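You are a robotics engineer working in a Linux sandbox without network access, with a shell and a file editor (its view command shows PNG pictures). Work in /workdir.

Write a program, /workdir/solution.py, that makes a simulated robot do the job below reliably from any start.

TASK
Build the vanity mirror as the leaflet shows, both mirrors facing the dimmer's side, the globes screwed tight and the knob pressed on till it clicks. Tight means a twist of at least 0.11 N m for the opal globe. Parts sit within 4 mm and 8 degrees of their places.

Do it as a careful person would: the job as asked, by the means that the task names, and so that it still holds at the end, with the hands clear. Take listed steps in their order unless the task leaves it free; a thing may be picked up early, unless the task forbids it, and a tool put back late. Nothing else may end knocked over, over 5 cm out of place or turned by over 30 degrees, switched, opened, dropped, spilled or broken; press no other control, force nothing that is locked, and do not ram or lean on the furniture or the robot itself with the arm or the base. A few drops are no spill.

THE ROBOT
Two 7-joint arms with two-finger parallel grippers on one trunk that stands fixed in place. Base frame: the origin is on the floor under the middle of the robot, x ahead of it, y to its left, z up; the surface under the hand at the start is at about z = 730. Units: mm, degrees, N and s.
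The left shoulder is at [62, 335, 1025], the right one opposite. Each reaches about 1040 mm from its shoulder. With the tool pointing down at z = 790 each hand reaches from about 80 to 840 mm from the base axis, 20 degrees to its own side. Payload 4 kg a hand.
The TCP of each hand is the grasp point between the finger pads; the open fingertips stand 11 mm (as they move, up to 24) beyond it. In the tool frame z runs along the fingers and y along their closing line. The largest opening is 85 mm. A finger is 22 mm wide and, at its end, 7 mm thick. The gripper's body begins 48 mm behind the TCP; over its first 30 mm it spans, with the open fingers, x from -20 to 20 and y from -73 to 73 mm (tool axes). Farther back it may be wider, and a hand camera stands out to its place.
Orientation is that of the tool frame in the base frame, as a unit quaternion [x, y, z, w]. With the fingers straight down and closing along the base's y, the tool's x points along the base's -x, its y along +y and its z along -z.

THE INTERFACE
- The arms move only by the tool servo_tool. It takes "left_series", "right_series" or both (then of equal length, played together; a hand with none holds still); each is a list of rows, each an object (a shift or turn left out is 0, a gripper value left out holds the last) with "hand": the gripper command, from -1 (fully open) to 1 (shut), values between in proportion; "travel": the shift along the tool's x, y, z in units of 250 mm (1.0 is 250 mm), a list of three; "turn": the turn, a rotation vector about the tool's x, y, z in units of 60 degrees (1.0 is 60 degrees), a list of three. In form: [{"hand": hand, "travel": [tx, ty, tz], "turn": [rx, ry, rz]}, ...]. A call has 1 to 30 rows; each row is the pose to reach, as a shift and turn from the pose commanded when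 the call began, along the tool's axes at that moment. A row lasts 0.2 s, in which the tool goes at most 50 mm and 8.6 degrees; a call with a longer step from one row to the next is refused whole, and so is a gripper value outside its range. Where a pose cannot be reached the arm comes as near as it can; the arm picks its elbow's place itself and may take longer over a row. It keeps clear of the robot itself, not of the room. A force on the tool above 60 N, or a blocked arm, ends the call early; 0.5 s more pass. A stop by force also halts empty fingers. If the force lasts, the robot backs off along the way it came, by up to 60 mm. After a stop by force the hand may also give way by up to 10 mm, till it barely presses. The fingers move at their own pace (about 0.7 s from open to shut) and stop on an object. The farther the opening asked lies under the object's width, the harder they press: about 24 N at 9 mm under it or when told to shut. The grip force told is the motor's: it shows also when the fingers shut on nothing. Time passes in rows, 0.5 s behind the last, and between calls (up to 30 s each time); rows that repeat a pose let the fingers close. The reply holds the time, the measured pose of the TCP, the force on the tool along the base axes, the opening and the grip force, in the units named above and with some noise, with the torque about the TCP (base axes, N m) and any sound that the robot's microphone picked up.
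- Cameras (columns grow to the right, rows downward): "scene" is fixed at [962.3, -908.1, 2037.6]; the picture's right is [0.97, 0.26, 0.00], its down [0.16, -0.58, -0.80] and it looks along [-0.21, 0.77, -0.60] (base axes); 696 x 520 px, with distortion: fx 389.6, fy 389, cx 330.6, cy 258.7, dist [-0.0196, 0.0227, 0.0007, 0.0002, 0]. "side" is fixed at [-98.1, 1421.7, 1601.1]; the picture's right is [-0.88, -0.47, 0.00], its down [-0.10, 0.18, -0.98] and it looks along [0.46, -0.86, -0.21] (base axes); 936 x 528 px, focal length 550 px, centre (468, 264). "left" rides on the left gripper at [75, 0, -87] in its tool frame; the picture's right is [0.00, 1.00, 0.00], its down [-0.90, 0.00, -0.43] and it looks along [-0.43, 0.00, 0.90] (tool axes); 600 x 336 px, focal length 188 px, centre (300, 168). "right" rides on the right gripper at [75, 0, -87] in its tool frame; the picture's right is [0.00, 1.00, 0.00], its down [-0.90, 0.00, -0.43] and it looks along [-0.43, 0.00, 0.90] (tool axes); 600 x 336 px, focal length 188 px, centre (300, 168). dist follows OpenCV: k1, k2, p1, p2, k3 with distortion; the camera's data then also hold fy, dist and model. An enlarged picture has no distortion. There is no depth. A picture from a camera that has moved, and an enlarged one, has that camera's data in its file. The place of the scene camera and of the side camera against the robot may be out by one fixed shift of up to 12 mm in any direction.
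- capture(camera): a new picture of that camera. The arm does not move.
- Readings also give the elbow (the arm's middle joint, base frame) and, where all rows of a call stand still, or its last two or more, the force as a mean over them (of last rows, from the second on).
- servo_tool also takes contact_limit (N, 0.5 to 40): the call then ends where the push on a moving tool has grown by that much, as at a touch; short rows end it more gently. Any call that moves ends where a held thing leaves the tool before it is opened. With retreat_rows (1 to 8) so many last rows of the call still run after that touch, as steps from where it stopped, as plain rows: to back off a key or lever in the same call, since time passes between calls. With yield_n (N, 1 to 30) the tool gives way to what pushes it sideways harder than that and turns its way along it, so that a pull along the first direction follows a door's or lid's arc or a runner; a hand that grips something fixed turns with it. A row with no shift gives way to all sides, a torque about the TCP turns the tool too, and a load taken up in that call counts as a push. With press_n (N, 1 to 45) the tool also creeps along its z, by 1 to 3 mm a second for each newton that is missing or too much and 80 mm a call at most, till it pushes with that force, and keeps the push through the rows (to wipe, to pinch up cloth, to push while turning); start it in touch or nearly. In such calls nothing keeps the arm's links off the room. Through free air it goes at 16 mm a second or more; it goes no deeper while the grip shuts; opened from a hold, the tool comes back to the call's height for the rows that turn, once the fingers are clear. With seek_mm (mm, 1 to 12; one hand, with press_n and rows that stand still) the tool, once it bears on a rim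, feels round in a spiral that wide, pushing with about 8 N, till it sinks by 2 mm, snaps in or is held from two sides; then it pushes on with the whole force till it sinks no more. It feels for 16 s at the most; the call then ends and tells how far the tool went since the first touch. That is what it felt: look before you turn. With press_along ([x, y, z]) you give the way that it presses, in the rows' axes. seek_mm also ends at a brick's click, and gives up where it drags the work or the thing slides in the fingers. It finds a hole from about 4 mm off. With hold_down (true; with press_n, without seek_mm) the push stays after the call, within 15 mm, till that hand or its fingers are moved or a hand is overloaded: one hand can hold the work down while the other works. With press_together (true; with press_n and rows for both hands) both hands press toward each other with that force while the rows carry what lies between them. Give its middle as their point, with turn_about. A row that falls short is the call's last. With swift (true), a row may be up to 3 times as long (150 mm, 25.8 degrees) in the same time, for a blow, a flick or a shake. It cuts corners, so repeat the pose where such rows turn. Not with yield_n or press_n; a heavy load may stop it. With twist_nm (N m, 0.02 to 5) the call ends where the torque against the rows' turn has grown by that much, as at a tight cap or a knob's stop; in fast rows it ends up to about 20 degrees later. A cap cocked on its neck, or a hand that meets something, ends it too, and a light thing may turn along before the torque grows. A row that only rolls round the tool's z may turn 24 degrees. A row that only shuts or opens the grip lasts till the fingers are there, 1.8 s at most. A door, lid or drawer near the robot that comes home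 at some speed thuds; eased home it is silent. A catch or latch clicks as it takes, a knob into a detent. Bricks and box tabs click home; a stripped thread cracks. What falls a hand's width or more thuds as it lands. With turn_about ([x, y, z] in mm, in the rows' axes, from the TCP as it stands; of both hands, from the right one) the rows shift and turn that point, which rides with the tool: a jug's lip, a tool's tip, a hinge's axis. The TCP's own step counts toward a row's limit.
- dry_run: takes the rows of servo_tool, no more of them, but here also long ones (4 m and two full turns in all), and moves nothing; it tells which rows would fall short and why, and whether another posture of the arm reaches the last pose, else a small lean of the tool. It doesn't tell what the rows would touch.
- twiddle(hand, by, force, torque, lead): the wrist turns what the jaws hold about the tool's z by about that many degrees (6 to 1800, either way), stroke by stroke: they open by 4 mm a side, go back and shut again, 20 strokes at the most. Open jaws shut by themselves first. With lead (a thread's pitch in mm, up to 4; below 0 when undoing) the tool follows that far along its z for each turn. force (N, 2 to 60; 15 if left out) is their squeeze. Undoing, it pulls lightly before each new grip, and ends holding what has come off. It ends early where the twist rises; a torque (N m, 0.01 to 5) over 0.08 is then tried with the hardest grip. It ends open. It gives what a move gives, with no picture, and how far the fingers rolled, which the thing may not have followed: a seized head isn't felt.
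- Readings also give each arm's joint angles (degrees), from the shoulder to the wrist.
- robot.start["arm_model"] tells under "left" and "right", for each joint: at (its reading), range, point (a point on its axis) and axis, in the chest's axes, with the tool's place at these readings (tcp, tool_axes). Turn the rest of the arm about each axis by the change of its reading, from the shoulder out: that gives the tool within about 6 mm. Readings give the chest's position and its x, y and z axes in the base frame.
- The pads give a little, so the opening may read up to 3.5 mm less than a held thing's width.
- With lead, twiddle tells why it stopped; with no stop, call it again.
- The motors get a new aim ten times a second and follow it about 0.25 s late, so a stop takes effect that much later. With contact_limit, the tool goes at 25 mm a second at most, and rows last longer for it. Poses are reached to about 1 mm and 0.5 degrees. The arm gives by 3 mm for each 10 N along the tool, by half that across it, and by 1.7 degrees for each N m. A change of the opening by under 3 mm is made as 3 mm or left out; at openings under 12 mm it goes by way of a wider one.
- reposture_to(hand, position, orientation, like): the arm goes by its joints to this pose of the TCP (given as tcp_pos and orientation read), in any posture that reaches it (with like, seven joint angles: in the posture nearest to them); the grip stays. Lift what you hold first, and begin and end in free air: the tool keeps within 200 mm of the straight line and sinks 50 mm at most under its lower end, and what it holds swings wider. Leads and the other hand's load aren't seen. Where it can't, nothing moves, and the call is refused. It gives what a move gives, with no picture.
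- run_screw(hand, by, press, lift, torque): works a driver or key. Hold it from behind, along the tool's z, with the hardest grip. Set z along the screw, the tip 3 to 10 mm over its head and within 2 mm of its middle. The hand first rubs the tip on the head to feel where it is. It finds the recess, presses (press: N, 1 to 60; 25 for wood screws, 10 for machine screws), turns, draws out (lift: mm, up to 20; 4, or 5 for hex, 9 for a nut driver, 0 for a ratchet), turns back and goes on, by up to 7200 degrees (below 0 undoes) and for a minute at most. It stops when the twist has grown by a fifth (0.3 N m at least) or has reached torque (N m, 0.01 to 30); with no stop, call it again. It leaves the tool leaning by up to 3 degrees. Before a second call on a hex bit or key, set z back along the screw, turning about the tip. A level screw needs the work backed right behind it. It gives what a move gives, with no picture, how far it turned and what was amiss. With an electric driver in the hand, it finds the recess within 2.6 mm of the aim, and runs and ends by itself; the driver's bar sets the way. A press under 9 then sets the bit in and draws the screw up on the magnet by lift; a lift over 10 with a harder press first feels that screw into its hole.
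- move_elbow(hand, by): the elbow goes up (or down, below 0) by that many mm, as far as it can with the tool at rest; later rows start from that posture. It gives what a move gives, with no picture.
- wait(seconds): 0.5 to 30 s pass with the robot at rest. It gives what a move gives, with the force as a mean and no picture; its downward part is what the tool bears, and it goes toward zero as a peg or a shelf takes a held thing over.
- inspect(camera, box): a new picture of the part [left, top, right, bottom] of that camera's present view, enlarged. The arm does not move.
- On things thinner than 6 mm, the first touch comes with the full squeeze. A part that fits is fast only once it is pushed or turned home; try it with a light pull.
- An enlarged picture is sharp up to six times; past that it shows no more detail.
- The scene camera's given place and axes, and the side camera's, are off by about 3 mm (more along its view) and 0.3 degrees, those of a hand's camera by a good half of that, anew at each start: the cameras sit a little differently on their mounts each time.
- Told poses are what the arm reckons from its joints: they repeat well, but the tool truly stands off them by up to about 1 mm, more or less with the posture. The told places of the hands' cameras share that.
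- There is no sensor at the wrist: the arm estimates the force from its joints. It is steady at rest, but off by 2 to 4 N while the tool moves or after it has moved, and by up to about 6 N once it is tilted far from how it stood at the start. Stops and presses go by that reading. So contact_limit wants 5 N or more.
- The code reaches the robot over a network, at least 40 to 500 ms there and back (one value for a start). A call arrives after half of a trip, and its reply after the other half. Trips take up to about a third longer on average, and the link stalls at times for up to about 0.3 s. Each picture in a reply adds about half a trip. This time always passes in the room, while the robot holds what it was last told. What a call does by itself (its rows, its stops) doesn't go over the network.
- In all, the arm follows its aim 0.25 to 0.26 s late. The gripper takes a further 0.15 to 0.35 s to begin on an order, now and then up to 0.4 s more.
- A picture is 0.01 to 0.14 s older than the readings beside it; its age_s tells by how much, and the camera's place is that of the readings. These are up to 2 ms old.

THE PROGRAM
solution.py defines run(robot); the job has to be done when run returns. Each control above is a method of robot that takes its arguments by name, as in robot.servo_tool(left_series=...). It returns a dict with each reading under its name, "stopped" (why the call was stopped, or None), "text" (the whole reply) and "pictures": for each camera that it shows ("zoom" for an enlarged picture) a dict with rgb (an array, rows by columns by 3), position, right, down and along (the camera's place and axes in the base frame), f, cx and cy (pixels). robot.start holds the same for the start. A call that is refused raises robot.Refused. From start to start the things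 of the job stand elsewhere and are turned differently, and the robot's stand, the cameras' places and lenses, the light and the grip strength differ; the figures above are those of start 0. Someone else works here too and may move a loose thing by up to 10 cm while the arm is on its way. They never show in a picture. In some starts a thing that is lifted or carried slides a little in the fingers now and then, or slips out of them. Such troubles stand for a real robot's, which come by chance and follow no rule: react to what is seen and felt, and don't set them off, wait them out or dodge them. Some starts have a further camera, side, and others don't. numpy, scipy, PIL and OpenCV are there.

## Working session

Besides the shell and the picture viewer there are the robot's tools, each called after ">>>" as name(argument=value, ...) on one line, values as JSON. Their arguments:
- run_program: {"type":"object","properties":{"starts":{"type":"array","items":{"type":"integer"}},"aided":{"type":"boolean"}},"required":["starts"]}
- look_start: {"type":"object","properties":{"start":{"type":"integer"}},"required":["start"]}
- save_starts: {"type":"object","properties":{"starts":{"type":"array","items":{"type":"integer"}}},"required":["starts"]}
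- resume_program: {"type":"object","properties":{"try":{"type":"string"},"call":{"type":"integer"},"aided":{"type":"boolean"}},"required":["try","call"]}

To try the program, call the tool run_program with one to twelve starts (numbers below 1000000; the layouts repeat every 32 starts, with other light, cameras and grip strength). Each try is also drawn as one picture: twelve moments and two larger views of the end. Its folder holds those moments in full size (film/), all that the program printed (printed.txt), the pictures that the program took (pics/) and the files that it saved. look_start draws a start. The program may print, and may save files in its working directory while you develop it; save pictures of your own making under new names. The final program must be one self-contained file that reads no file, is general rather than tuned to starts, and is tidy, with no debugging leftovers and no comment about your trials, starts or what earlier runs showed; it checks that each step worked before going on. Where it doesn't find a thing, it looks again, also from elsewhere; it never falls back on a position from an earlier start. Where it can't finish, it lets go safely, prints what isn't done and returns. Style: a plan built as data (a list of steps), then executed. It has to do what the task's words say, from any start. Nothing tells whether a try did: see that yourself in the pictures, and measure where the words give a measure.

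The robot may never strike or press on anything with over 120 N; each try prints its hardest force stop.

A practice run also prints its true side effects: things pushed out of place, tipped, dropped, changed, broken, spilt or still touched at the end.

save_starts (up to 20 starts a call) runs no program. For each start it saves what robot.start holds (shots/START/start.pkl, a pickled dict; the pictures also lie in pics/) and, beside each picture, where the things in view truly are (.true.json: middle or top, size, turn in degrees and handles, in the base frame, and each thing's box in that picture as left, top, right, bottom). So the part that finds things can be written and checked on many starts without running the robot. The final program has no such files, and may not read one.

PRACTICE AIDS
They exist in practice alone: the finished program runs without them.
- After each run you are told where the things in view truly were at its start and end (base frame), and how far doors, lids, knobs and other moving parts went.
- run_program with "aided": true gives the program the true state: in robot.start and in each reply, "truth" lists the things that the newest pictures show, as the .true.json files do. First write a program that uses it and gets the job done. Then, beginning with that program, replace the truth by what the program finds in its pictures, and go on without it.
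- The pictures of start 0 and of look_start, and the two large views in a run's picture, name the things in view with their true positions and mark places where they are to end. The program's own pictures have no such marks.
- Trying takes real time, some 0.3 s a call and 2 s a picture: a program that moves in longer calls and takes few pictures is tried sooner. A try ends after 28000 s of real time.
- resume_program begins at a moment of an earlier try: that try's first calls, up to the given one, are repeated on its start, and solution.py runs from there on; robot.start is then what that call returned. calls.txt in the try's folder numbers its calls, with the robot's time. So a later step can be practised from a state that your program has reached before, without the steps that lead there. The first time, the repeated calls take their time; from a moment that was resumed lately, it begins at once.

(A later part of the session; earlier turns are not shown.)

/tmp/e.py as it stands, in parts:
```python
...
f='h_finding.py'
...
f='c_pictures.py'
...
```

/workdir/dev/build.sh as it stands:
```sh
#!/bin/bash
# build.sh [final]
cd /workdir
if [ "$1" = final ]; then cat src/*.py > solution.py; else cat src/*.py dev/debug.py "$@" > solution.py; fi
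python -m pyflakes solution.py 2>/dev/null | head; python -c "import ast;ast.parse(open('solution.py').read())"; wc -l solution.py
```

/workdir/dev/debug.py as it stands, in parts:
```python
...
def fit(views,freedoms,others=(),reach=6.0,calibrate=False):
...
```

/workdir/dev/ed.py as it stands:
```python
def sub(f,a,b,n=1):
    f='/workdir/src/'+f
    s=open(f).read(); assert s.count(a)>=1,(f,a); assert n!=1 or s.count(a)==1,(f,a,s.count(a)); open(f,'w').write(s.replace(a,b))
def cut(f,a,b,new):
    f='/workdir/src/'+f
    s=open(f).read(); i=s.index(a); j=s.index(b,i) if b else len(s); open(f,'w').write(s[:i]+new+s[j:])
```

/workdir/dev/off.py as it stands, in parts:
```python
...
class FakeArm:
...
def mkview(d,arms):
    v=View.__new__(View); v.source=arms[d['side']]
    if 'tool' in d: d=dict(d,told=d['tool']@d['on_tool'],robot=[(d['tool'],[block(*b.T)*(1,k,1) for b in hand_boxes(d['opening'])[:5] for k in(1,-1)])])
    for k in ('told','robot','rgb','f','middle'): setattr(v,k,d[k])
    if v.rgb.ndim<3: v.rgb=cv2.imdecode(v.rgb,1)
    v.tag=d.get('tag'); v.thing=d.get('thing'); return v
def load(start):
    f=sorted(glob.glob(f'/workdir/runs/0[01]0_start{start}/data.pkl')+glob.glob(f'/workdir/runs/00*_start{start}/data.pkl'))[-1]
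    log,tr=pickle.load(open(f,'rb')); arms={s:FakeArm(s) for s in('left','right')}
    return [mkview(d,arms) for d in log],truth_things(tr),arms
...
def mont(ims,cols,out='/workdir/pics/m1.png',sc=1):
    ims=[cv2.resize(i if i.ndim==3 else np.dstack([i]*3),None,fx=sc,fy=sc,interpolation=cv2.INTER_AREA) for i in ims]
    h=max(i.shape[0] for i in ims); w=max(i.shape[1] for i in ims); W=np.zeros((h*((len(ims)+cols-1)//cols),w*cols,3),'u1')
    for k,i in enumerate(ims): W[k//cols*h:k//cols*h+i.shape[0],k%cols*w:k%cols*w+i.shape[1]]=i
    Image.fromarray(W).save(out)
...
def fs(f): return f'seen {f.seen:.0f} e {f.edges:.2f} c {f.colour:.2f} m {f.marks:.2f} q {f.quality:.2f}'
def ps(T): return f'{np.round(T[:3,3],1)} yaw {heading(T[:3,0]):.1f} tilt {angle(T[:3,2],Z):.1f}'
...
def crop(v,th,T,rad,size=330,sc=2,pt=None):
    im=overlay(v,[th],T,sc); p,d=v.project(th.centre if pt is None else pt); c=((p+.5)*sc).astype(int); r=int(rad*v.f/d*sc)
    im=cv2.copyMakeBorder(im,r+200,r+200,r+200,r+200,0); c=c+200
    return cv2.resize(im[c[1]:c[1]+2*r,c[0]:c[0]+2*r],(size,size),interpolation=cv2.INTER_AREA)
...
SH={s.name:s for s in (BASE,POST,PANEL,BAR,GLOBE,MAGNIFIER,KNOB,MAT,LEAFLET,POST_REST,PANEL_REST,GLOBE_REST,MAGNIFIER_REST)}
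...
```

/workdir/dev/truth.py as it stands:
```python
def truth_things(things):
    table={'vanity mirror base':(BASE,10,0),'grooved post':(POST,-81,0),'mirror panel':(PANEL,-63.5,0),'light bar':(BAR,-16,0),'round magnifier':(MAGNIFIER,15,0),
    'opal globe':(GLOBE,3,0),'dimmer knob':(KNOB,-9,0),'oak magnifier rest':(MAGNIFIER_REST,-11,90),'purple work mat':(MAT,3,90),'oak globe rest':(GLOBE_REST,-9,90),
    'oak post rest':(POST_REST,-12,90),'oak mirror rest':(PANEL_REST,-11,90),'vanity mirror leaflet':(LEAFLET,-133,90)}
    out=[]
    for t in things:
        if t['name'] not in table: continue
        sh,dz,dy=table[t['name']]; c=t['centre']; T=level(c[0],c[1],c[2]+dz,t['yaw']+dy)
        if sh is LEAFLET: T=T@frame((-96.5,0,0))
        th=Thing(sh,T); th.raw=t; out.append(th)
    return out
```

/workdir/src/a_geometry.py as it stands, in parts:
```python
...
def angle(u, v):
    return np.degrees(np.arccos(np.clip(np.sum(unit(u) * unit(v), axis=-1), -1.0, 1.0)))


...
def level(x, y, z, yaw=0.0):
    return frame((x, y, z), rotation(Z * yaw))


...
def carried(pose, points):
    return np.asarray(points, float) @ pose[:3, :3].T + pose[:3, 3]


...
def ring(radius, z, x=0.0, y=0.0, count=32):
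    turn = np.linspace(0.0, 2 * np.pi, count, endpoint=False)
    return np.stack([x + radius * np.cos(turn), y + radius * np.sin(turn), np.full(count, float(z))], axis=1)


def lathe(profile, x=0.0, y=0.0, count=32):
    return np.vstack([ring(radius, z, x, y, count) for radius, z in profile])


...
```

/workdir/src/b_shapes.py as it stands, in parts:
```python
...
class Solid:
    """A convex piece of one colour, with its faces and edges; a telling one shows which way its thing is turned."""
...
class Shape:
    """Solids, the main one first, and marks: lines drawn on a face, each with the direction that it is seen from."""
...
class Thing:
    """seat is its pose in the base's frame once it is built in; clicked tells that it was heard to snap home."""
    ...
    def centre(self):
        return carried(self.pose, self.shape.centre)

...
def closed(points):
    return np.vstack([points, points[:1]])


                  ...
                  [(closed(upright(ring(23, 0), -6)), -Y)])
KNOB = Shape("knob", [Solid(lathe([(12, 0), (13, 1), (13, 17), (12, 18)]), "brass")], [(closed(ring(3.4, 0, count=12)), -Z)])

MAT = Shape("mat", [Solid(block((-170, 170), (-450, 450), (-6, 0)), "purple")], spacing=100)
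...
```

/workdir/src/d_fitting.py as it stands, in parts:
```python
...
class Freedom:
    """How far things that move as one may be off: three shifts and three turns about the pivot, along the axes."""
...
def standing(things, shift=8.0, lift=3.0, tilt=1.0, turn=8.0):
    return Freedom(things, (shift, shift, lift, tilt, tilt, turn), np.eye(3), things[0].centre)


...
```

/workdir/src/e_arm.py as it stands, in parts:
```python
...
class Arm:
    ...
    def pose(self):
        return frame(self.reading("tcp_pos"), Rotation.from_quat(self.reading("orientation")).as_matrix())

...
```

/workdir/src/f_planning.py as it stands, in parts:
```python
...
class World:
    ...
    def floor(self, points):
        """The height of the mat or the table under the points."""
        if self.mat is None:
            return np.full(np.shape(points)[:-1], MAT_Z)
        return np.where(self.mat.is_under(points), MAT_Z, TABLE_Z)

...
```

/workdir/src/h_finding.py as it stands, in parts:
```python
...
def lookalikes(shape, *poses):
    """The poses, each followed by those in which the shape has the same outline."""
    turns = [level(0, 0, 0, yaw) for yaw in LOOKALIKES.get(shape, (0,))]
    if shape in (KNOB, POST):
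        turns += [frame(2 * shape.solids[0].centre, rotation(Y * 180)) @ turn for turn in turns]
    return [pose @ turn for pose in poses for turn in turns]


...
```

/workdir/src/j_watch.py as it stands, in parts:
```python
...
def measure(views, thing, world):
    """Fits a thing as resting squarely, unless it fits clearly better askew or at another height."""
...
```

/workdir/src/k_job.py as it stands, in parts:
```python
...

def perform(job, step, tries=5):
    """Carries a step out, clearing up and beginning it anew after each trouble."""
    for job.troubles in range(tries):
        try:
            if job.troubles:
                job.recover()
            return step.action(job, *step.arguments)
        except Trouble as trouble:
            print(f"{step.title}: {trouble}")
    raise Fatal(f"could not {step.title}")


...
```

View /workdir/pics/m1.png

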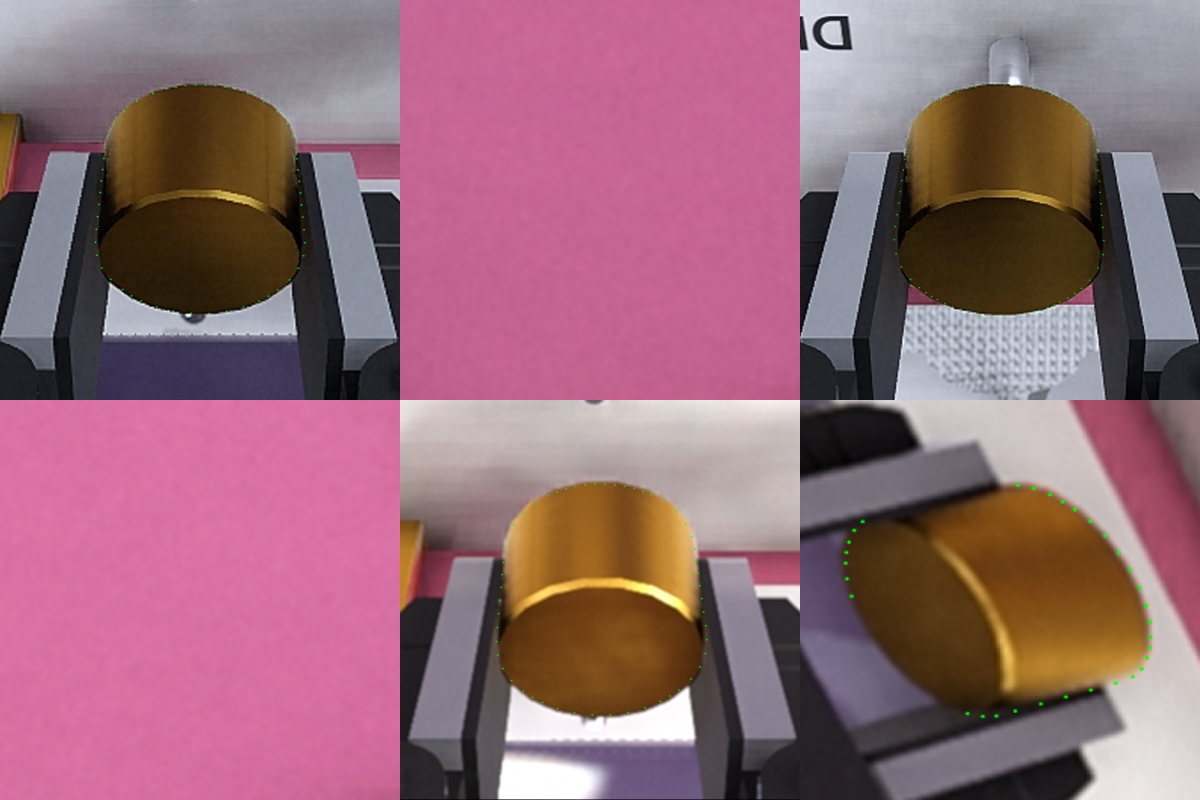

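```bash
cd /workdir; export PYTHONPATH=$PYTHONPATH:/workdir/dev; sed -n 1,75p src/b_shapes.py | grep -n "def edges" -A16; cat > /tmp/t3.py <<'E'
from off import *
import pickle
# collect knob cases
cases=[]
for d in sorted(glob.glob('/workdir/runs/02[68]_start*')):
    pat=d.split('/')[-1]
    if not glob.glob(d+'/data.pkl'): continue
    raw,fits=pickle.load(open(d+'/data.pkl','rb')); last={}
    for i,F in enumerate(fits):
        if F['after'][0][0][0]=='knob' and len(F['after'][0])==1 and 1<len(F['views'])<=3: last[tuple(F['views'])]=i
    for vs,i in last.items():
        F=fits[i]; tr=raw[vs[0]]['truth']; tr=[t for t in tr if t['name']=='dimmer knob']
        if not tr or norm(carried(F['after'][0][0][1],KNOB.centre)-tr[0]['centre'])>5: continue
        cases.append((pat,i,F,[dict(raw[k],truth=None) for k in vs],tr[0]))
pickle.dump(cases,open('/tmp/knobs.pkl','wb')); print(len(cases),cases[0][4])
E
python /tmp/t3.py
```

```text
21:    def edges(self, eye):
22-        """The edges seen from the eye, and which of them are the outline."""
23-        facing = np.einsum("ijk,ik->ij", self.normals, unit(eye - self.ends.mean(axis=1)))
24-        outline = (facing[:, 0] > 0) != (facing[:, 1] > 0)
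25-        seen = outline | ((facing.min(axis=1) > 0.2) & self.sharp)
26-        return self.ends[seen], outline[seen]
27-
28-    def hides(self, eye, points, skin=0.4):
29-        """Which of the points lie in this piece or behind it."""
30-        rays = eye - points
31-        along = np.clip(np.sum((self.centre - points) * rays, axis=1) / np.sum(rays * rays, axis=1), 0, 1)
32-        hidden = norm(points + along[:, None] * rays - self.centre, axis=1) < self.radius
33-        height = points[hidden] @ self.planes[:, :3].T + self.planes[:, 3] + skin
34-        rate = rays[hidden] @ self.planes[:, :3].T
35-        crossing = -height / np.where(np.abs(rate) < 1e-9, 1e-9, rate)
36-        enter = np.where(rate < -1e-9, crossing, 0.0).max(axis=1, initial=0.0)
37-        leave = np.where(rate >= -1e-9, crossing, 1.0).min(axis=1, initial=1.0)
220 {'name': 'dimmer knob', 'centre': [303.0, -319.0, 745.0], 'size': [26.0, 26.0, 18.0], 'yaw': -153.0, 'tilt': 0, 'foot_top_z': [736.0, 754.0]}
```

```bash
cd /workdir; export PYTHONPATH=$PYTHONPATH:/workdir/dev; cat > /tmp/t4.py <<'E'
from off import *
import off
cases=pickle.load(open('/tmp/knobs.pkl','rb'))
hole=(closed(ring(3.4,0,count=12)),-Z)
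def model(prof,rims): return Shape('knob',[Solid(lathe(prof),'brass')],[hole]+[(closed(ring(r,z)),Z if z>9 else -Z) for r,z in rims])
P=[(12,0),(13,1),(13,17),(12,18)]
MODELS=dict(cur=model(P,[]),top=model(P,[(12,18),(12,0)]),mid=model(P,[(12.5,17.5),(12.5,.5)]),both=model(P,[(12,18),(13,17),(12,0),(13,1)]),low=model(P,[(13,17),(13,1)]))
for name in sys.argv[1:]:
    M=MODELS[name]; res={'held':[],'loose':[]}
    for pat,i,F,raw,tr in cases[::2]:
        arms={k:FakeArm(k) for k in('left','right')}
        for k,m in F['mounts'].items(): arms[k].error=m
        V=[mkview(d,arms) for d in raw]; e=F['after'][0][0]
        k=Thing(M,e[1].copy()); O=[Thing(SH[o[0]],o[1]) for o in F['others'] if o[0]!='knob']
        sp,ax,pv=F['free'][0]; held=sp[1]==.5
        if not held and k.centre[2]>765: continue
        for _ in range(4): r=fit(V,[Freedom([k],sp,ax,k.centre) if held else standing([k],8,5,6,12)],O,3.5)[0]
        t=angle(k.pose[:3,2],Z)
        res['held' if held else 'loose'].append((t,tr['tilt'],*(k.centre-tr['centre']),r.quality))
    for key,a in res.items():
        a=np.array(a); e=np.abs(a[:,0]-a[:,1])
        print(name,key,len(a),'tilt err mean %.1f p90 %.1f max %.1f'%(e.mean(),np.percentile(e,90),e.max()),'pos rms',np.round(np.sqrt((a[:,2:5]**2).mean(0)),2),'q %.2f min %.2f'%(a[:,5].mean(),a[:,5].min()),flush=True)
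E
grep -n "^def ring\|^def lathe" -A4 src/*.py | cut -c1-170; (python /tmp/t4.py cur top mid > /tmp/a.txt & python /tmp/t4.py both low > /tmp/b.txt; wait); cat /tmp/a.txt /tmp/b.txt
```

```text
src/a_geometry.py:107:def ring(radius, z, x=0.0, y=0.0, count=32):
src/a_geometry.py-108-    turn = np.linspace(0.0, 2 * np.pi, count, endpoint=False)
src/a_geometry.py-109-    return np.stack([x + radius * np.cos(turn), y + radius * np.sin(turn), np.full(count, float(z))], axis=1)
src/a_geometry.py-110-
src/a_geometry.py-111-
src/a_geometry.py:112:def lathe(profile, x=0.0, y=0.0, count=32):
src/a_geometry.py-113-    return np.vstack([ring(radius, z, x, y, count) for radius, z in profile])
src/a_geometry.py-114-
src/a_geometry.py-115-
src/a_geometry.py-116-def rectangle(half_x, half_y, z, x=0.0, y=0.0):
cur held 65 tilt err mean 2.5 p90 4.8 max 5.9 pos rms [0.56 1.13 0.86] q 0.84 min 0.66
cur loose 25 tilt err mean 116.1 p90 175.0 max 176.1 pos rms [1.52 0.81 1.21] q 0.76 min 0.65
top held 65 tilt err mean 1.4 p90 4.0 max 4.9 pos rms [0.59 0.89 0.97] q 0.81 min 0.66
top loose 25 tilt err mean 116.9 p90 178.2 max 179.7 pos rms [1.45 0.72 1.89] q 0.71 min 0.62
mid held 65 tilt err mean 1.3 p90 2.2 max 3.0 pos rms [0.53 0.81 0.85] q 0.81 min 0.64
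mid loose 25 tilt err mean 117.4 p90 177.5 max 178.2 pos rms [1.5  0.72 1.87] q 0.75 min 0.65
both held 65 tilt err mean 0.5 p90 1.0 max 1.3 pos rms [0.53 0.84 0.91] q 0.79 min 0.64
both loose 25 tilt err mean 117.1 p90 179.7 max 179.8 pos rms [1.51 0.82 1.88] q 0.73 min 0.63
low held 65 tilt err mean 1.8 p90 3.6 max 4.2 pos rms [0.67 1.04 0.7 ] q 0.78 min 0.64
low loose 25 tilt err mean 118.1 p90 179.8 max 179.9 pos rms [1.53 0.8  1.1 ] q 0.77 min 0.64
```

```bash
cd /workdir; export PYTHONPATH=$PYTHONPATH:/workdir/dev; grep -n "sharp" src/b_shapes.py; python - <<'E'
s=open('/tmp/t4.py').read()
s=s.replace("for name in sys.argv[1:]:","S=model(P,[]); so=S.solids[0]; so.sharp=angle(so.normals[:,0],so.normals[:,1])>43; MODELS['sharp']=S\nfor name in sys.argv[1:]:")
s=s.replace("        for _ in range(4):","        if not held and tr['tilt']<45 and k.pose[2,2]<0: k.pose=lookalikes(KNOB,k.pose)[1]\n        for _ in range(4):")
s=s.replace("cases[::2]","cases[::1]")
open('/tmp/t4.py','w').write(s)
E
(python /tmp/t4.py cur sharp > /tmp/a.txt & python /tmp/t4.py both > /tmp/b.txt; wait); cat /tmp/a.txt /tmp/b.txt
```

```text
19:        self.ends, self.normals, self.sharp = ends[fold > 1], normals[fold > 1], fold[fold > 1] > 50
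25:        seen = outline | ((facing.min(axis=1) > 0.2) & self.sharp)
cur held 131 tilt err mean 2.7 p90 5.1 max 5.9 pos rms [0.52 1.11 0.9 ] q 0.84 min 0.66
cur loose 46 tilt err mean 8.9 p90 13.7 max 74.6 pos rms [1.44 0.87 1.42] q 0.82 min 0.65
sharp held 131 tilt err mean 0.7 p90 1.6 max 4.4 pos rms [0.49 0.89 0.76] q 0.80 min 0.64
sharp loose 46 tilt err mean 8.3 p90 11.4 max 74.1 pos rms [1.43 0.86 1.43] q 0.74 min 0.63
both held 131 tilt err mean 0.5 p90 0.9 max 1.3 pos rms [0.51 0.85 0.93] q 0.80 min 0.64
both loose 46 tilt err mean 6.7 p90 10.3 max 74.2 pos rms [1.45 0.86 1.86] q 0.77 min 0.65
```

```bash
cd /workdir; export PYTHONPATH=$PYTHONPATH:/workdir/dev; cat > /tmp/t5.py <<'E'
from off import *
import off
cases=pickle.load(open('/tmp/knobs.pkl','rb'))
if sys.argv[1]=='sharp': so=KNOB.solids[0]; so.sharp=angle(so.normals[:,0],so.normals[:,1])>43
mats={}
for pat,i,F,raw,tr in cases:
    if F['free'][0][0][1]==.5 or tr['centre'][2]>765: continue
    if pat not in mats:
        _,fits=pickle.load(open(f'/workdir/runs/{pat}/data.pkl','rb')); mats[pat]=[g[0] for f in fits for g in f['after'] if g[0][0]==MAT.name][-1][1]
    arms={k:FakeArm(k) for k in('left','right')}
    for k,m in F['mounts'].items(): arms[k].error=m
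    V=[mkview(d,arms) for d in raw]; w=World([Thing(SH[o[0]],o[1]) for o in F['others'] if o[0]!='knob'],Thing(MAT,mats[pat]))
    c=np.array(tr['centre']); k=Thing(KNOB,level(c[0]+2,c[1]-1,w.floor(c),0) if tr['tilt']<45 else F['after'][0][0][1]); w.things.append(k)
    r=measure(V,k,w)
    print(pat[-7:],tr['tilt'],'%.1f'%angle(k.pose[:3,2],Z),np.round(k.centre-c,1),'q%.2f'%r.quality,flush=True)
E
(python /tmp/t5.py cur > /tmp/a.txt & python /tmp/t5.py sharp > /tmp/b.txt; wait); paste /tmp/a.txt <(cut -d' ' -f3- /tmp/b.txt)
```

```text
start12 0 0.0 [-4.3 -1.5  0.1] q0.78	0.0 [-4.1 -1.5  0.1] q0.71
start12 0 0.0 [-0.7  0.2  0.1] q0.79	0.0 [-0.7  0.2  0.2] q0.73Traceback (most recent call last):
  File "/tmp/t5.py", line 9, in <module>
    _,fits=pickle.load(open(f'/workdir/runs/{pat}/data.pkl','rb')); mats[pat]=[g[0] for f in fits for g in f['after'] if g[0][0]==MAT.name][-1][1]
                                                                              ~~~~~~~~~~~~~~~~~~~~~~~~~~~~~~~~~~~~~~~~~~~~~~~~~~~~~~~~~~~~~^^^^
IndexError: list index out of range
Traceback (most recent call last):
  File "/tmp/t5.py", line 9, in <module>
    _,fits=pickle.load(open(f'/workdir/runs/{pat}/data.pkl','rb')); mats[pat]=[g[0] for f in fits for g in f['after'] if g[0][0]==MAT.name][-1][1]
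                                                                              ~~~~~~~~~~~~~~~~~~~~~~~~~~~~~~~~~~~~~~~~~~~~~~~~~~~~~~~~~~~~~^^^^
IndexError: list index out of range
```

```bash
cd /workdir; export PYTHONPATH=$PYTHONPATH:/workdir/dev; sed -i "s/if F\['free'\]\[0\]\[0\]\[1\]==.5 or/if pat=='026_start13' or raw[0]['n']<200 or F['free'][0][0][1]==.5 or/" /tmp/t5.py; (python /tmp/t5.py cur > /tmp/a.txt & python /tmp/t5.py sharp > /tmp/b.txt; wait); paste /tmp/a.txt <(cut -d' ' -f3- /tmp/b.txt)
```

```text
start12 0 0.0 [-0.7  0.2  0.1] q0.79	0.0 [-0.7  0.2  0.2] q0.73
start36 0 0.0 [-0.  -0.5 -0.1] q0.78	0.0 [-0.  -0.5 -0. ] q0.70
start40 0 6.4 [ 0.9 -1.6 -0.4] q0.85	0.0 [ 1.1 -1.   0.1] q0.69
start41 0 2.9 [-0.1  0.6 -0.8] q0.85	0.0 [-0.4  0.2  0. ] q0.72
start42 0 6.1 [-1.5  2.1 -0.7] q0.86	0.0 [-1.2  1.7  0. ] q0.70
start42 0 5.4 [-0.7  0.8  1.3] q0.83	0.0 [-0.5  1.2  0.2] q0.70
start43 0 0.0 [-0.5  0.6  0.2] q0.81	0.0 [-0.5  0.6  0.2] q0.73
start46 0 0.0 [-0.4  0.5  0.3] q0.78	0.0 [-0.4  0.5  0.3] q0.70
start12 0 0.0 [-0.6  0.7  0.3] q0.78	0.0 [-0.6  0.7  0.3] q0.72
start13 0 0.0 [-0.   0.7  0. ] q0.81	0.0 [-0.1  0.6  0. ] q0.73
start13 0 13.8 [ 0.5 -0.   0.4] q0.98	13.5 [0.1 0.3 2.9] q0.87
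start13 0 5.1 [ 0.1 -0.1  0.8] q0.86	0.0 [-0.1  0.1  0.1] q0.70
start13 0 4.7 [-0.4  0.9 -0.4] q0.85	0.0 [-0.4  0.6  0. ] q0.69
start13 90 90.0 [ 0.2 -0.3 -0. ] q0.86	90.0 [ 0.2 -0.2 -0. ] q0.75
start13 90 90.0 [ 0.2 -0.4  0.1] q0.89	90.0 [ 0.2 -0.4  0.1] q0.81
start13 0 10.9 [-2.7  0.6  1.2] q0.98	9.2 [-2.2  0.5  3.8] q0.88
start13 0 7.5 [-1.7  1.  -0.6] q0.87	0.0 [-1.4  0.3  0.1] q0.70
start13 0 6.8 [-2.  -0.  -0.5] q0.89	0.0 [-1.3 -0.2  0.1] q0.71
start33 0 15.2 [ 1.5 -1.   0.1] q0.96	15.2 [ 0.9 -1.   2.4] q0.89
start33 0 6.3 [-0.4 -1.3 -0.5] q0.88	0.0 [-0.7 -0.7  0.1] q0.70
start33 0 0.0 [-1.2 -0.3  0.1] q0.79	0.0 [-1.2 -0.3  0.1] q0.70
start34 0 2.5 [-1.6  0.8 -0.6] q0.92	0.0 [-1.4  1.  -0. ] q0.73
start34 0 5.1 [-0.5 -0.4  0. ] q0.84	0.0 [-0.1 -0.2  0.1] q0.69
start34 0 0.0 [0.4 0.3 0.2] q0.78	0.0 [0.4 0.3 0.2] q0.71
start35 20 18.7 [0.9 0.3 0.5] q0.76	19.4 [0.8 0.3 0.7] q0.69
start35 0 5.3 [0.7 0.3 1.7] q0.83	0.0 [1.1 0.9 0.2] q0.69
start35 0 6.4 [-0.4 -0.1  1.5] q0.86	0.0 [0.1 0.4 0.2] q0.70
start35 0 6.1 [0.2 0.1 1.4] q0.84	0.0 [0.6 0.6 0.2] q0.70
start38 0 0.0 [-0.2  0.   0.1] q0.79	0.0 [-0.3  0.   0.1] q0.70
start39 17 0.0 [-2.5  0.5 -2.8] q0.69	14.2 [-0.9  0.4 -0. ] q0.75
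start47 0 6.6 [ 0.2  0.8 -1.1] q0.85	0.0 [-0.1 -0.   0. ] q0.70
start47 0 0.0 [ 0.   0.1 -0.1] q0.77	0.0 [-0.   0.1 -0.1] q0.68
```

```bash
cd /workdir; export PYTHONPATH=$PYTHONPATH:/workdir/dev; sed -i 's/fold\[fold > 1\] > 50/fold[fold > 1] > 43/' src/b_shapes.py; cat > /tmp/t6.py <<'E'
from off import *
cases=pickle.load(open('/tmp/knobs.pkl','rb')); ims=[]; n=0
for pat,i,F,raw,tr in cases:
    if pat!='028_start33' or raw[0]['n']<200 or F['free'][0][0][1]==.5 or tr['centre'][2]>765: continue
    _,fits=pickle.load(open(f'/workdir/runs/{pat}/data.pkl','rb')); mat=[g[0] for f in fits for g in f['after'] if g[0][0]==MAT.name][-1][1]
    arms={k:FakeArm(k) for k in('left','right')}
    for k,m in F['mounts'].items(): arms[k].error=m
    V=[mkview(d,arms) for d in raw]; w=World([Thing(SH[o[0]],o[1]) for o in F['others'] if o[0]!='knob'],Thing(MAT,mat))
    c=np.array(tr['centre']); k=Thing(KNOB,level(c[0]+2,c[1]-1,w.floor(c),0)); w.things.append(k)
    r=measure(V,k,w); print(i,F['views'],fs(r),ps(k.pose)); ims+=[crop(v,k,w.things,24,400,3) for v in V[:2]]
mont(ims,3)
E
python /tmp/t6.py; grep -n "plan knob" -B12 runs/028_start33/debug.txt | cut -c1-150 | head -14
```

```text
1057 [222, 221] seen 324 e 0.89 c 1.00 m 0.50 q 0.89 [509.3  26.9 738.7] yaw -1.4 tilt 15.2
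1072 [223, 224] seen 331 e 0.77 c 0.76 m 0.50 q 0.70 [505.3  27.3 736.1] yaw 0.8 tilt 0.0
1109 [240, 241] seen 330 e 0.79 c 0.73 m 0.50 q 0.70 [637.8 -34.3 736.1] yaw 16.1 tilt 0.0
514-1179     best#1055+1 v222+2 knob s179 e0.70 m0.50 q0.70 513.3,21.5,748.8 y150.4 t88.5 mv 1.4/7.1 T 0.3,-0.9,4.1 y26 t0
515-1179     best#1056+1 v222+2 knob s194 e0.66 m0.16 q0.65 497.6,26.1,748.8 y-175.3 t90.8 mv 1.2/2.4 T 0.6,-0.9,3.7 y26 t0
516-1179     best#1057+1 v222+2 knob s179 e0.86 m0.50 q0.84 506.7,26.9,735.6 y-0.0 t1.6 mv 1.4/1.6 T 0.5,-1.0,-0.4 y26 t0
517-1179     best#1058+1 v222+1 knob s13 e0.99 m0.50 q0.26 685.8,62.8,749.3 y-91.2 t90.0 mv 3.1/0.4 T 179.7,43.8,4.3 y26 t0
518-1179     best#1059+1 v222+1 knob s22 e0.88 m0.50 q0.38 685.9,75.7,749.3 y178.7 t90.0 mv 2.9/0.8 T 188.9,47.8,4.3 y26 t0
519-1179     best#1060+1 v222+1 knob s0 e0.00 m0.00 q0.00 695.0,76.0,736.0 y0.0 t0.0 mv 0.0/0.0 T 189.0,48.0,0.0 y26 t0
520-1179     find ['knob'] [('knob', '506.7,26.9,735.6 y-0.0 t1.6', np.float64(1.38), 'T 0.5,-1.0,-0.4 y26 t0')]
521-1179 examine (call 531) knob
522-1179 close_views (call 531) knob
523-1186     best#1061+6 v223+2 knob s179 e0.92 m0.50 q0.87 505.9,25.8,735.6 y-13.8 t6.1 mv 1.3/14.7 T -0.4,-1.3,-0.5 y26 t0
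524-1186     best#1067+2 v223+2 knob s179 e0.92 m0.50 q0.87 506.0,25.7,735.5 y-11.4 t6.6 mv 0.2/2.5 T -0.4,-1.3,-0.5 y26 t0
525-1186     best#1069+4 v223+2 knob s182 e0.88 m0.50 q0.80 505.3,27.3,736.1 y1.0 t0.0 mv 1.2/1.0 T -0.7,-0.7,0.1 y26 t0
526:1186   plan knob [506.  27. 744.] cost 10.4 cpu 16.5 right direct lean 10 tilt 17
--
```

View /workdir/pics/m1.png

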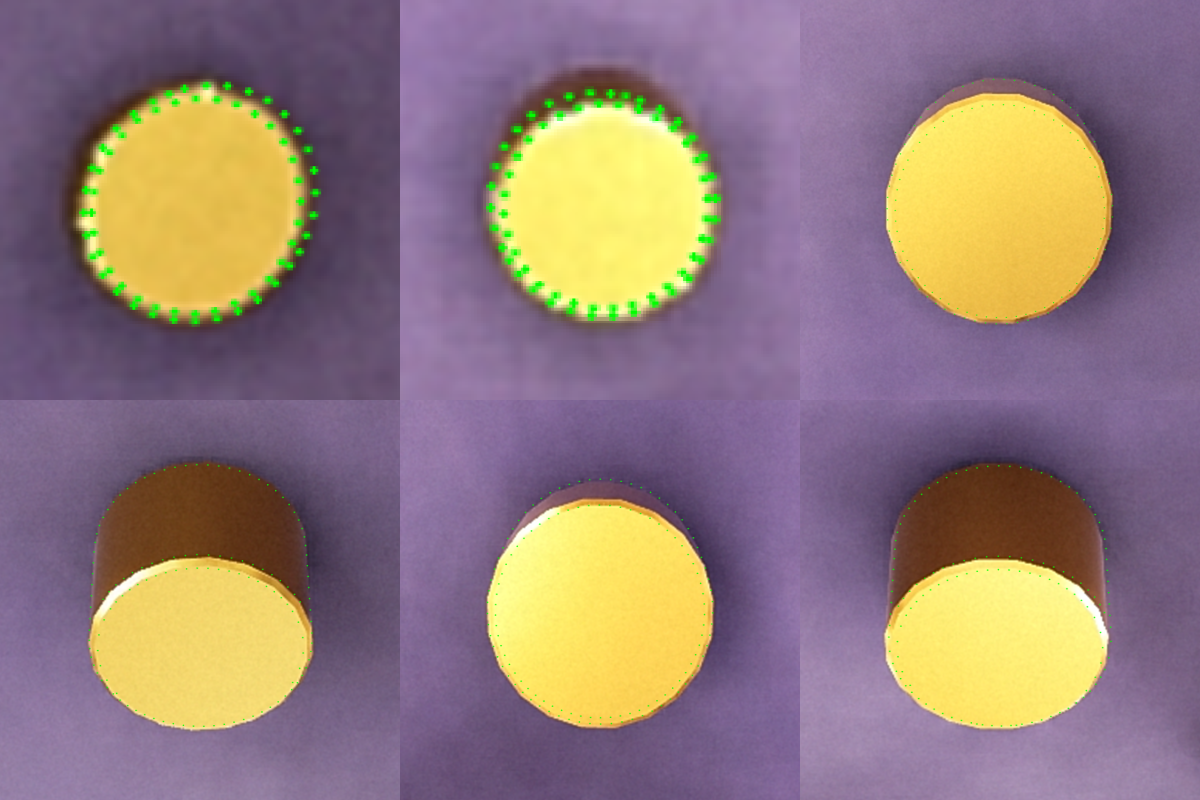

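```bash
cd /workdir; export PYTHONPATH=$PYTHONPATH:/workdir/dev; python - <<'E'
s=open('/tmp/t4.py').read()
s=s.replace("for name in sys.argv[1:]:","for c in (.6,.8,1.0): MODELS[str(c)]=model([(13-c,0),(13,c),(13,18-c),(13-c,18)],[])\nfor name in sys.argv[1:]:")
s=s.replace("        if not held and k.centre[2]>765: continue","        if not held and (k.centre[2]>765 or pat=='026_start13' or raw[0]['n']<200 or tr['tilt']>45 or norm(raw[0]['told'][:3,3]-k.centre)>260): continue")
s=s.replace("k.pose=lookalikes(KNOB,k.pose)[1]","k.pose=lookalikes(KNOB,k.pose)[1]\n        if not held and tr['tilt']==0: k.pose=level(*tr['centre'][:2],tr['centre'][2]-9,0)")
open('/tmp/t4.py','w').write(s)
E
(python /tmp/t4.py 0.6 1.0 > /tmp/a.txt & python /tmp/t4.py 0.8 > /tmp/b.txt; wait); cat /tmp/a.txt /tmp/b.txt
```

```text
0.6 held 131 tilt err mean 0.4 p90 0.8 max 2.3 pos rms [0.66 1.28 0.92] q 0.83 min 0.65
0.6 loose 27 tilt err mean 4.0 p90 5.9 max 6.0 pos rms [0.81 0.72 0.94] q 0.79 min 0.73
1.0 held 131 tilt err mean 0.7 p90 1.6 max 4.4 pos rms [0.49 0.89 0.76] q 0.80 min 0.64
1.0 loose 27 tilt err mean 4.9 p90 6.2 max 9.6 pos rms [0.86 0.72 1.06] q 0.73 min 0.67
0.8 held 131 tilt err mean 0.4 p90 0.9 max 2.9 pos rms [0.53 1.01 0.75] q 0.82 min 0.65
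0.8 loose 27 tilt err mean 4.3 p90 6.0 max 6.2 pos rms [0.8  0.72 1.  ] q 0.77 min 0.72
```

```bash
cd /workdir; export PYTHONPATH=$PYTHONPATH:/workdir/dev; python - <<'E'
from ed import *
sub('b_shapes.py','''KNOB = Shape("knob", [Solid(lathe([(12, 0), (13, 1), (13, 17), (12, 18)]), "brass")], [(closed(ring(3.4, 0, count=12)), -Z)])''','''KNOB = Shape("knob", [Solid(lathe([(12.2, 0), (13, 0.8), (13, 17.2), (12.2, 18)]), "brass")],
             [(closed(ring(3.4, 0, count=12)), -Z)])''')
sub('k_job.py','def perform(job, step, tries=5):','def perform(job, step, tries=8):')
E
python /tmp/t5.py cur | awk '{printf "%s | ", $0; if (NR%2==0) print ""}'; sed -n 1,166p src/h_finding.py
```

```text
start12 0 0.0 [-0.7  0.3  0.2] q0.75 | start36 0 0.0 [-0.  -0.5 -0.1] q0.73 | 
start40 0 0.0 [ 1.1 -0.9  0.1] q0.72 | start41 0 0.0 [-0.4  0.1  0. ] q0.76 | 
start42 0 5.1 [-1.4  1.9 -0.3] q0.79 | start42 0 0.0 [-0.4  1.3  0.1] q0.71 | 
start43 0 0.0 [-0.4  0.6  0.2] q0.77 | start46 0 0.0 [-0.4  0.5  0.3] q0.73 | 
start12 0 0.0 [-0.6  0.7  0.3] q0.74 | start13 0 0.0 [-0.1  0.6  0. ] q0.76 | 
start13 0 13.3 [0.1 0.3 3. ] q0.89 | start13 0 0.0 [-0.1  0.3  0. ] q0.72 | 
start13 0 4.2 [-0.4  0.8 -0.2] q0.78 | start13 90 90.0 [ 0.2 -0.2 -0. ] q0.78 | 
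start13 90 90.0 [ 0.2 -0.4  0.1] q0.83 | start13 0 9.2 [-2.2  0.5  3.8] q0.90 | 
start13 0 0.0 [-1.4  0.2  0.1] q0.73 | start13 0 0.0 [-1.3 -0.2  0.1] q0.75 | 
start33 0 15.1 [ 1.  -1.   2.2] q0.91 | start33 0 0.0 [-0.7 -0.7  0.1] q0.75 | 
start33 0 0.0 [-1.2 -0.3  0.1] q0.73 | start34 0 0.0 [-1.3  1.1 -0. ] q0.77 | 
start34 0 0.0 [-0.1 -0.2  0.1] q0.72 | start34 0 0.0 [0.4 0.3 0.2] q0.74 | 
start35 20 19.2 [0.8 0.3 0.5] q0.72 | start35 0 0.0 [1.1 0.9 0.2] q0.72 | 
start35 0 0.0 [0.1 0.4 0.2] q0.73 | start35 0 0.0 [0.6 0.7 0.1] q0.73 | 
start38 0 0.0 [-0.3  0.   0.1] q0.73 | start39 17 15.5 [-0.9  0.4  0.1] q0.77 | 
start47 0 0.0 [-0.1 -0.1  0. ] q0.73 | start47 0 0.0 [ 0.   0.1 -0.1] q0.71 | 

# ---------------------------------------------------------------- finding things

@dataclass
class Lie:
    """A way in which a thing can stand or lie.

    It has a turn from upright, a height of its origin, a yaw after which it looks the same, and maybe a rest that holds it.
    """
    turn: tuple
    height: float
    period: float
    rest: Shape = None

    def pose(self, x, y, floor, yaw):
        return level(x, y, floor + self.height, yaw) @ frame(axes=rotation(self.turn))


UP = (0, 0, 0)
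USUAL_LIES = {BASE: [Lie(UP, 30, 180)], LEAFLET: [Lie(UP, TABLE_Z - MAT_Z, 360)], BAR: [Lie(UP, 0, 180)],
              POST: [Lie(UP, 5, 90, POST_REST)], PANEL: [Lie(UP, 5, 180, PANEL_REST)],
              POST_REST: [Lie(UP, 0, 180)], GLOBE_REST: [Lie(UP, 0, 180)], MAGNIFIER_REST: [Lie(UP, 0, 180)],
              GLOBE: [Lie((0, 70.5, 0), 18, 360), Lie(UP, 41.5, 0, GLOBE_REST)],
              MAGNIFIER: [Lie(UP, 56, 180), Lie((92, 0, 0), 6.8, 360), Lie(UP, 62, 180, MAGNIFIER_REST)],
              KNOB: [Lie(UP, 0, 0)]}
OTHER_LIES = {BAR: [Lie((90, 0, 0), 17, 360)], POST: [Lie(UP, 0, 90), Lie((90, 0, 0), 10, 360)],
              PANEL: [Lie((90, 0, 0), 3, 180)], KNOB: [Lie((0, 90, 0), 13, 180)]}
LOOKALIKES = {BASE: (0, 180), PANEL: (0, 180), MAGNIFIER: (0, 180), POST: (0, 90, 180, 270)}
ALL_LIES = {shape: lies + OTHER_LIES.get(shape, []) for shape, lies in USUAL_LIES.items()}
SECOND_GUESSES = {GLOBE: (14, range(0, 360, 45)), MAGNIFIER: (24, (0, 22, -22, 180)), KNOB: (10, (0,))}
WORK_AREA = np.array([(120.0, -620.0), (900.0, 720.0)])


def lookalikes(shape, *poses):
    """The poses, each followed by those in which the shape has the same outline."""
    turns = [level(0, 0, 0, yaw) for yaw in LOOKALIKES.get(shape, (0,))]
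    if shape in (KNOB, POST):
        turns += [frame(2 * shape.solids[0].centre, rotation(Y * 180)) @ turn for turn in turns]
    return [pose @ turn for pose in poses for turn in turns]


class Chart:
    """Views laid over each other: how much each spot over the table looks like each material."""

    LOW, PITCH, SIZE = np.array([-40.0, -800.0, 733.0]), np.array([3.0, 3.0, 6.0]), (390, 560, 30)

    def __init__(self, views):
        self.views = views
        names = list(views[0].tones)
        self.tones = {name: np.zeros((self.SIZE[2], *self.SIZE[:2]), np.uint8) for name in names + ["unseen"]}
        sources = [self.weighted(view) for view in views]
        for k in range(self.SIZE[2]):
            sums = np.zeros((*self.SIZE[:2], len(names) + 1), np.float32)
            for eye, lens, layers in sources:
                corner = self.LOW + k * self.PITCH * Z - eye
                if corner[2] < -60:
                    sums += cv2.warpPerspective(layers, lens @ np.column_stack([self.PITCH * Y, self.PITCH * X, corner]),
                                                self.SIZE[1::-1], flags=cv2.INTER_LINEAR | cv2.WARP_INVERSE_MAP)
            scale = 255 / (sums[..., -1] + 1e-4)
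            for index, name in enumerate(names):
                self.tones[name][k] = np.clip(scale * sums[..., index] + 0.5, 0, 255)
            self.tones["unseen"][k] = scale * 1e-4

    @staticmethod
    def weighted(view):
        """A view's eye and lens, and its tones weighted by how steeply it looks down; the weight is the last layer."""
        camera = view.camera
        lens = np.array([(view.f, 0, view.middle[0]), (0, view.f, view.middle[1]), (0, 0, 1)]) @ camera[:3, :3].T
        rows, columns = np.indices(view.rgb.shape[:2])
        steep = -unit(np.dstack([columns, rows, np.ones(rows.shape)]) @ inv(lens).T)[..., 2]
        weight = np.maximum(steep, 0) ** 8 * ~view.cover(view.screens, 3)
        layers = np.dstack([tone * weight for tone in view.tones.values()] + [weight]).astype(np.float32)
        return camera[:3, 3], lens, cv2.GaussianBlur(layers, (0, 0), 0.8 * view.f / norm(camera[2, 3] - MAT_Z))

    def mat(self):
        """The mat, laid where it covers the most purple."""
        purple, size = self.tones["purple"][0] / np.float32(255), np.ptp(MAT.box, axis=0)[:2] / self.PITCH[:2]
        places = []
        for yaw in range(-90, 90, 2):
            turn = cv2.getRotationMatrix2D(np.array(purple.shape[::-1]) / 2, yaw, 1.0)
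            turn[:, 2] += 100
            share = cv2.blur(cv2.warpAffine(purple, turn, np.array(purple.shape[::-1]) + 200), size[::-1].astype(int))
            _, most, _, spot = cv2.minMaxLoc(share)
            places.append((most, -yaw, *(cv2.invertAffineTransform(turn) @ (*spot, 1))[::-1]))
        most, yaw, *spot = max(places)
        if most < 0.25:
            raise Trouble("the mat was not found")
        return Thing(MAT, level(*(self.LOW[:2] + self.PITCH[:2] * spot), MAT_Z, yaw))

    @staticmethod
    def probes(shape, lie):
        """Points just inside the thing, by material, and upright pairs of points just outside it."""
        pose = lie.pose(0, 0, 0, 0)
        solids = [solid for solid in shape.solids if solid.tone]
        footprint = carried(pose, np.vstack([solid.corners for solid in solids]))[:, :2].astype(np.float32)
        margin = np.clip(0.17 * min(cv2.minAreaRect(footprint)[1]), 3.5, 9.0)
        inner = []
        for solid in solids:
            ends = solid.ends[solid.sharp] if solid.sharp.sum() > 5 else solid.ends
            lengths = np.cumsum(norm(ends[:, 1] - ends[:, 0], axis=1))
            marks = np.interp(np.linspace(0, lengths[-1], 60 if solid is solids[0] else 10, endpoint=False),
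                              [0, *lengths], np.arange(len(ends) + 1))
            edge, share = marks.astype(int), (marks % 1)[:, None]
            offsets = ends[edge, 0] * (1 - share) + ends[edge, 1] * share - solid.centre
            half = np.abs(solid.corners - solid.centre).max(axis=0)
            points = carried(pose, solid.centre + offsets * np.maximum(1 - min(margin, 5) / half, 0))
            inner += [(solid.tone, point) for point in points if point[2] < 170]
        outline = cv2.convexHull((footprint[:, None] + ring(margin + 1, 0, count=12)[:, :2]).reshape(-1, 2).astype(np.float32))[:, 0]
        outline = np.vstack([outline, outline[:1]])
        lengths = np.cumsum([0, *norm(np.diff(outline, axis=0), axis=1)])
        marks = np.linspace(0, lengths[-1], 24, endpoint=False)
        heights = carried(pose, solids[0].corners)[:, 2]
        outer = [[(np.interp(mark, lengths, outline[:, 0]), np.interp(mark, lengths, outline[:, 1]), z)
                  for z in (heights.min(), min(heights.max(), 170))] for mark in marks]
        return inner, np.array(outer), margin, norm(footprint, axis=1).max()

    def guesses(self, shape, lie, floor, area):
        """The likeliest places for a thing in an area (low and high corner), with their scores."""
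        inner, outer, margin, radius = self.probes(LEAFLET_FOOT if shape is LEAFLET else shape, lie)
        stride = int(max(1, margin // 3))
        border = int((radius + margin) / self.PITCH[0]) + 3
        low, high = np.clip((np.array(area) - self.LOW[:2]) / self.PITCH[:2], border, np.array(self.SIZE[:2]) - border).astype(int)
        if np.any(high <= low):
            return []

        def seen(tone, point):
            i, j, k = np.round((point + Z * (floor - self.LOW[2])) / self.PITCH).astype(int)
            plane = self.tones[tone][min(max(k, 0), self.SIZE[2] - 1)]
            return plane[low[0] + i:high[0] + i:stride, low[1] + j:high[1] + j:stride] * np.float32(1 / 255)

        yaws = np.linspace(0, lie.period, int(lie.period / np.degrees(margin / radius)) + 1, endpoint=False)
        scores, tone = [], shape.solids[0].tone
        for turn in (rotation(Z * yaw) for yaw in yaws):
            scores.append(sum(seen(name, turn @ point) for name, point in inner) / len(inner)
                          - sum(np.minimum(seen(tone, turn @ a), seen(tone, turn @ b)) + seen("unseen", turn @ a)
                                for a, b in outer) / len(outer))
        best, score = np.argmax(scores, axis=0), np.max(scores, axis=0)
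        peaks = np.argwhere((score > 0.2) & (score >= cv2.dilate(score, np.ones((7, 7)))))
        return [(score[i, j], lie.pose(*(self.LOW[:2] + (low + np.array([i, j]) * stride) * self.PITCH[:2]), floor, yaws[best[i, j]]))
                for i, j in peaks]

    def candidates(self, world, shape, lies, area, floor):
        """The best guesses that are still free, each fitted to the edges in the pictures and rated."""
        guesses = [(score, pose) for lie in lies for score, pose in self.guesses(shape, lie, floor, area)
                   if not world.all(lie.rest) or world.has_under(lie.rest, pose[:3, 3])]
        guesses.sort(key=lambda guess: -guess[0])
        free = ((score, Thing(shape, pose)) for score, pose in guesses if not world.takes_up(Thing(shape, pose)))
        count, turns = SECOND_GUESSES.get(shape, (8, LOOKALIKES.get(shape, (0,))))
        for score, thing in itertools.islice(free, count):
            views = [view for view in self.views if view.holds(view.project(thing.centre * (1, 1, 0) + MAT_Z * Z)[0], -30)]
            views = sorted(views, key=lambda view: angle(view.camera[:3, 3] - thing.centre, Z))[:3]
            centre = thing.centre
            result = best_fit(views, thing, [motion(np.array([0, 0, 0, 0, 0, turn]), np.eye(3), centre) @ thing.pose for turn in turns],
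                              lambda: standing([thing], 6, 2.5, 2.0 if shape in HANDLING else LEVEL), world.things, 7)
            yield result.merit + 0.3 * score - 0.03 * max(abs(thing.centre[2] - centre[2] + 3) - 6, 0), thing

    def find(self, world, shapes, lies, area=WORK_AREA, floor=MAT_Z):
        """Adds missing things of these shapes to the world, the best rated first, and returns them."""
        rated = [entry for shape in shapes if world.missing(shape) for entry in self.candidates(world, shape, lies[shape], area, floor)]
        found = []
        for rating, thing in sorted(rated, key=lambda entry: -entry[0]):
            thing.rating = rating #DEV
            if rating > (0.6 if thing.shape is LEAFLET else 0.8) and world.missing(thing.shape) and not world.takes_up(thing):
                world.things.append(thing)
                found.append(thing)
        return found
```

```bash
cd /workdir; dev/build.sh
```

```text
2166 solution.py
```

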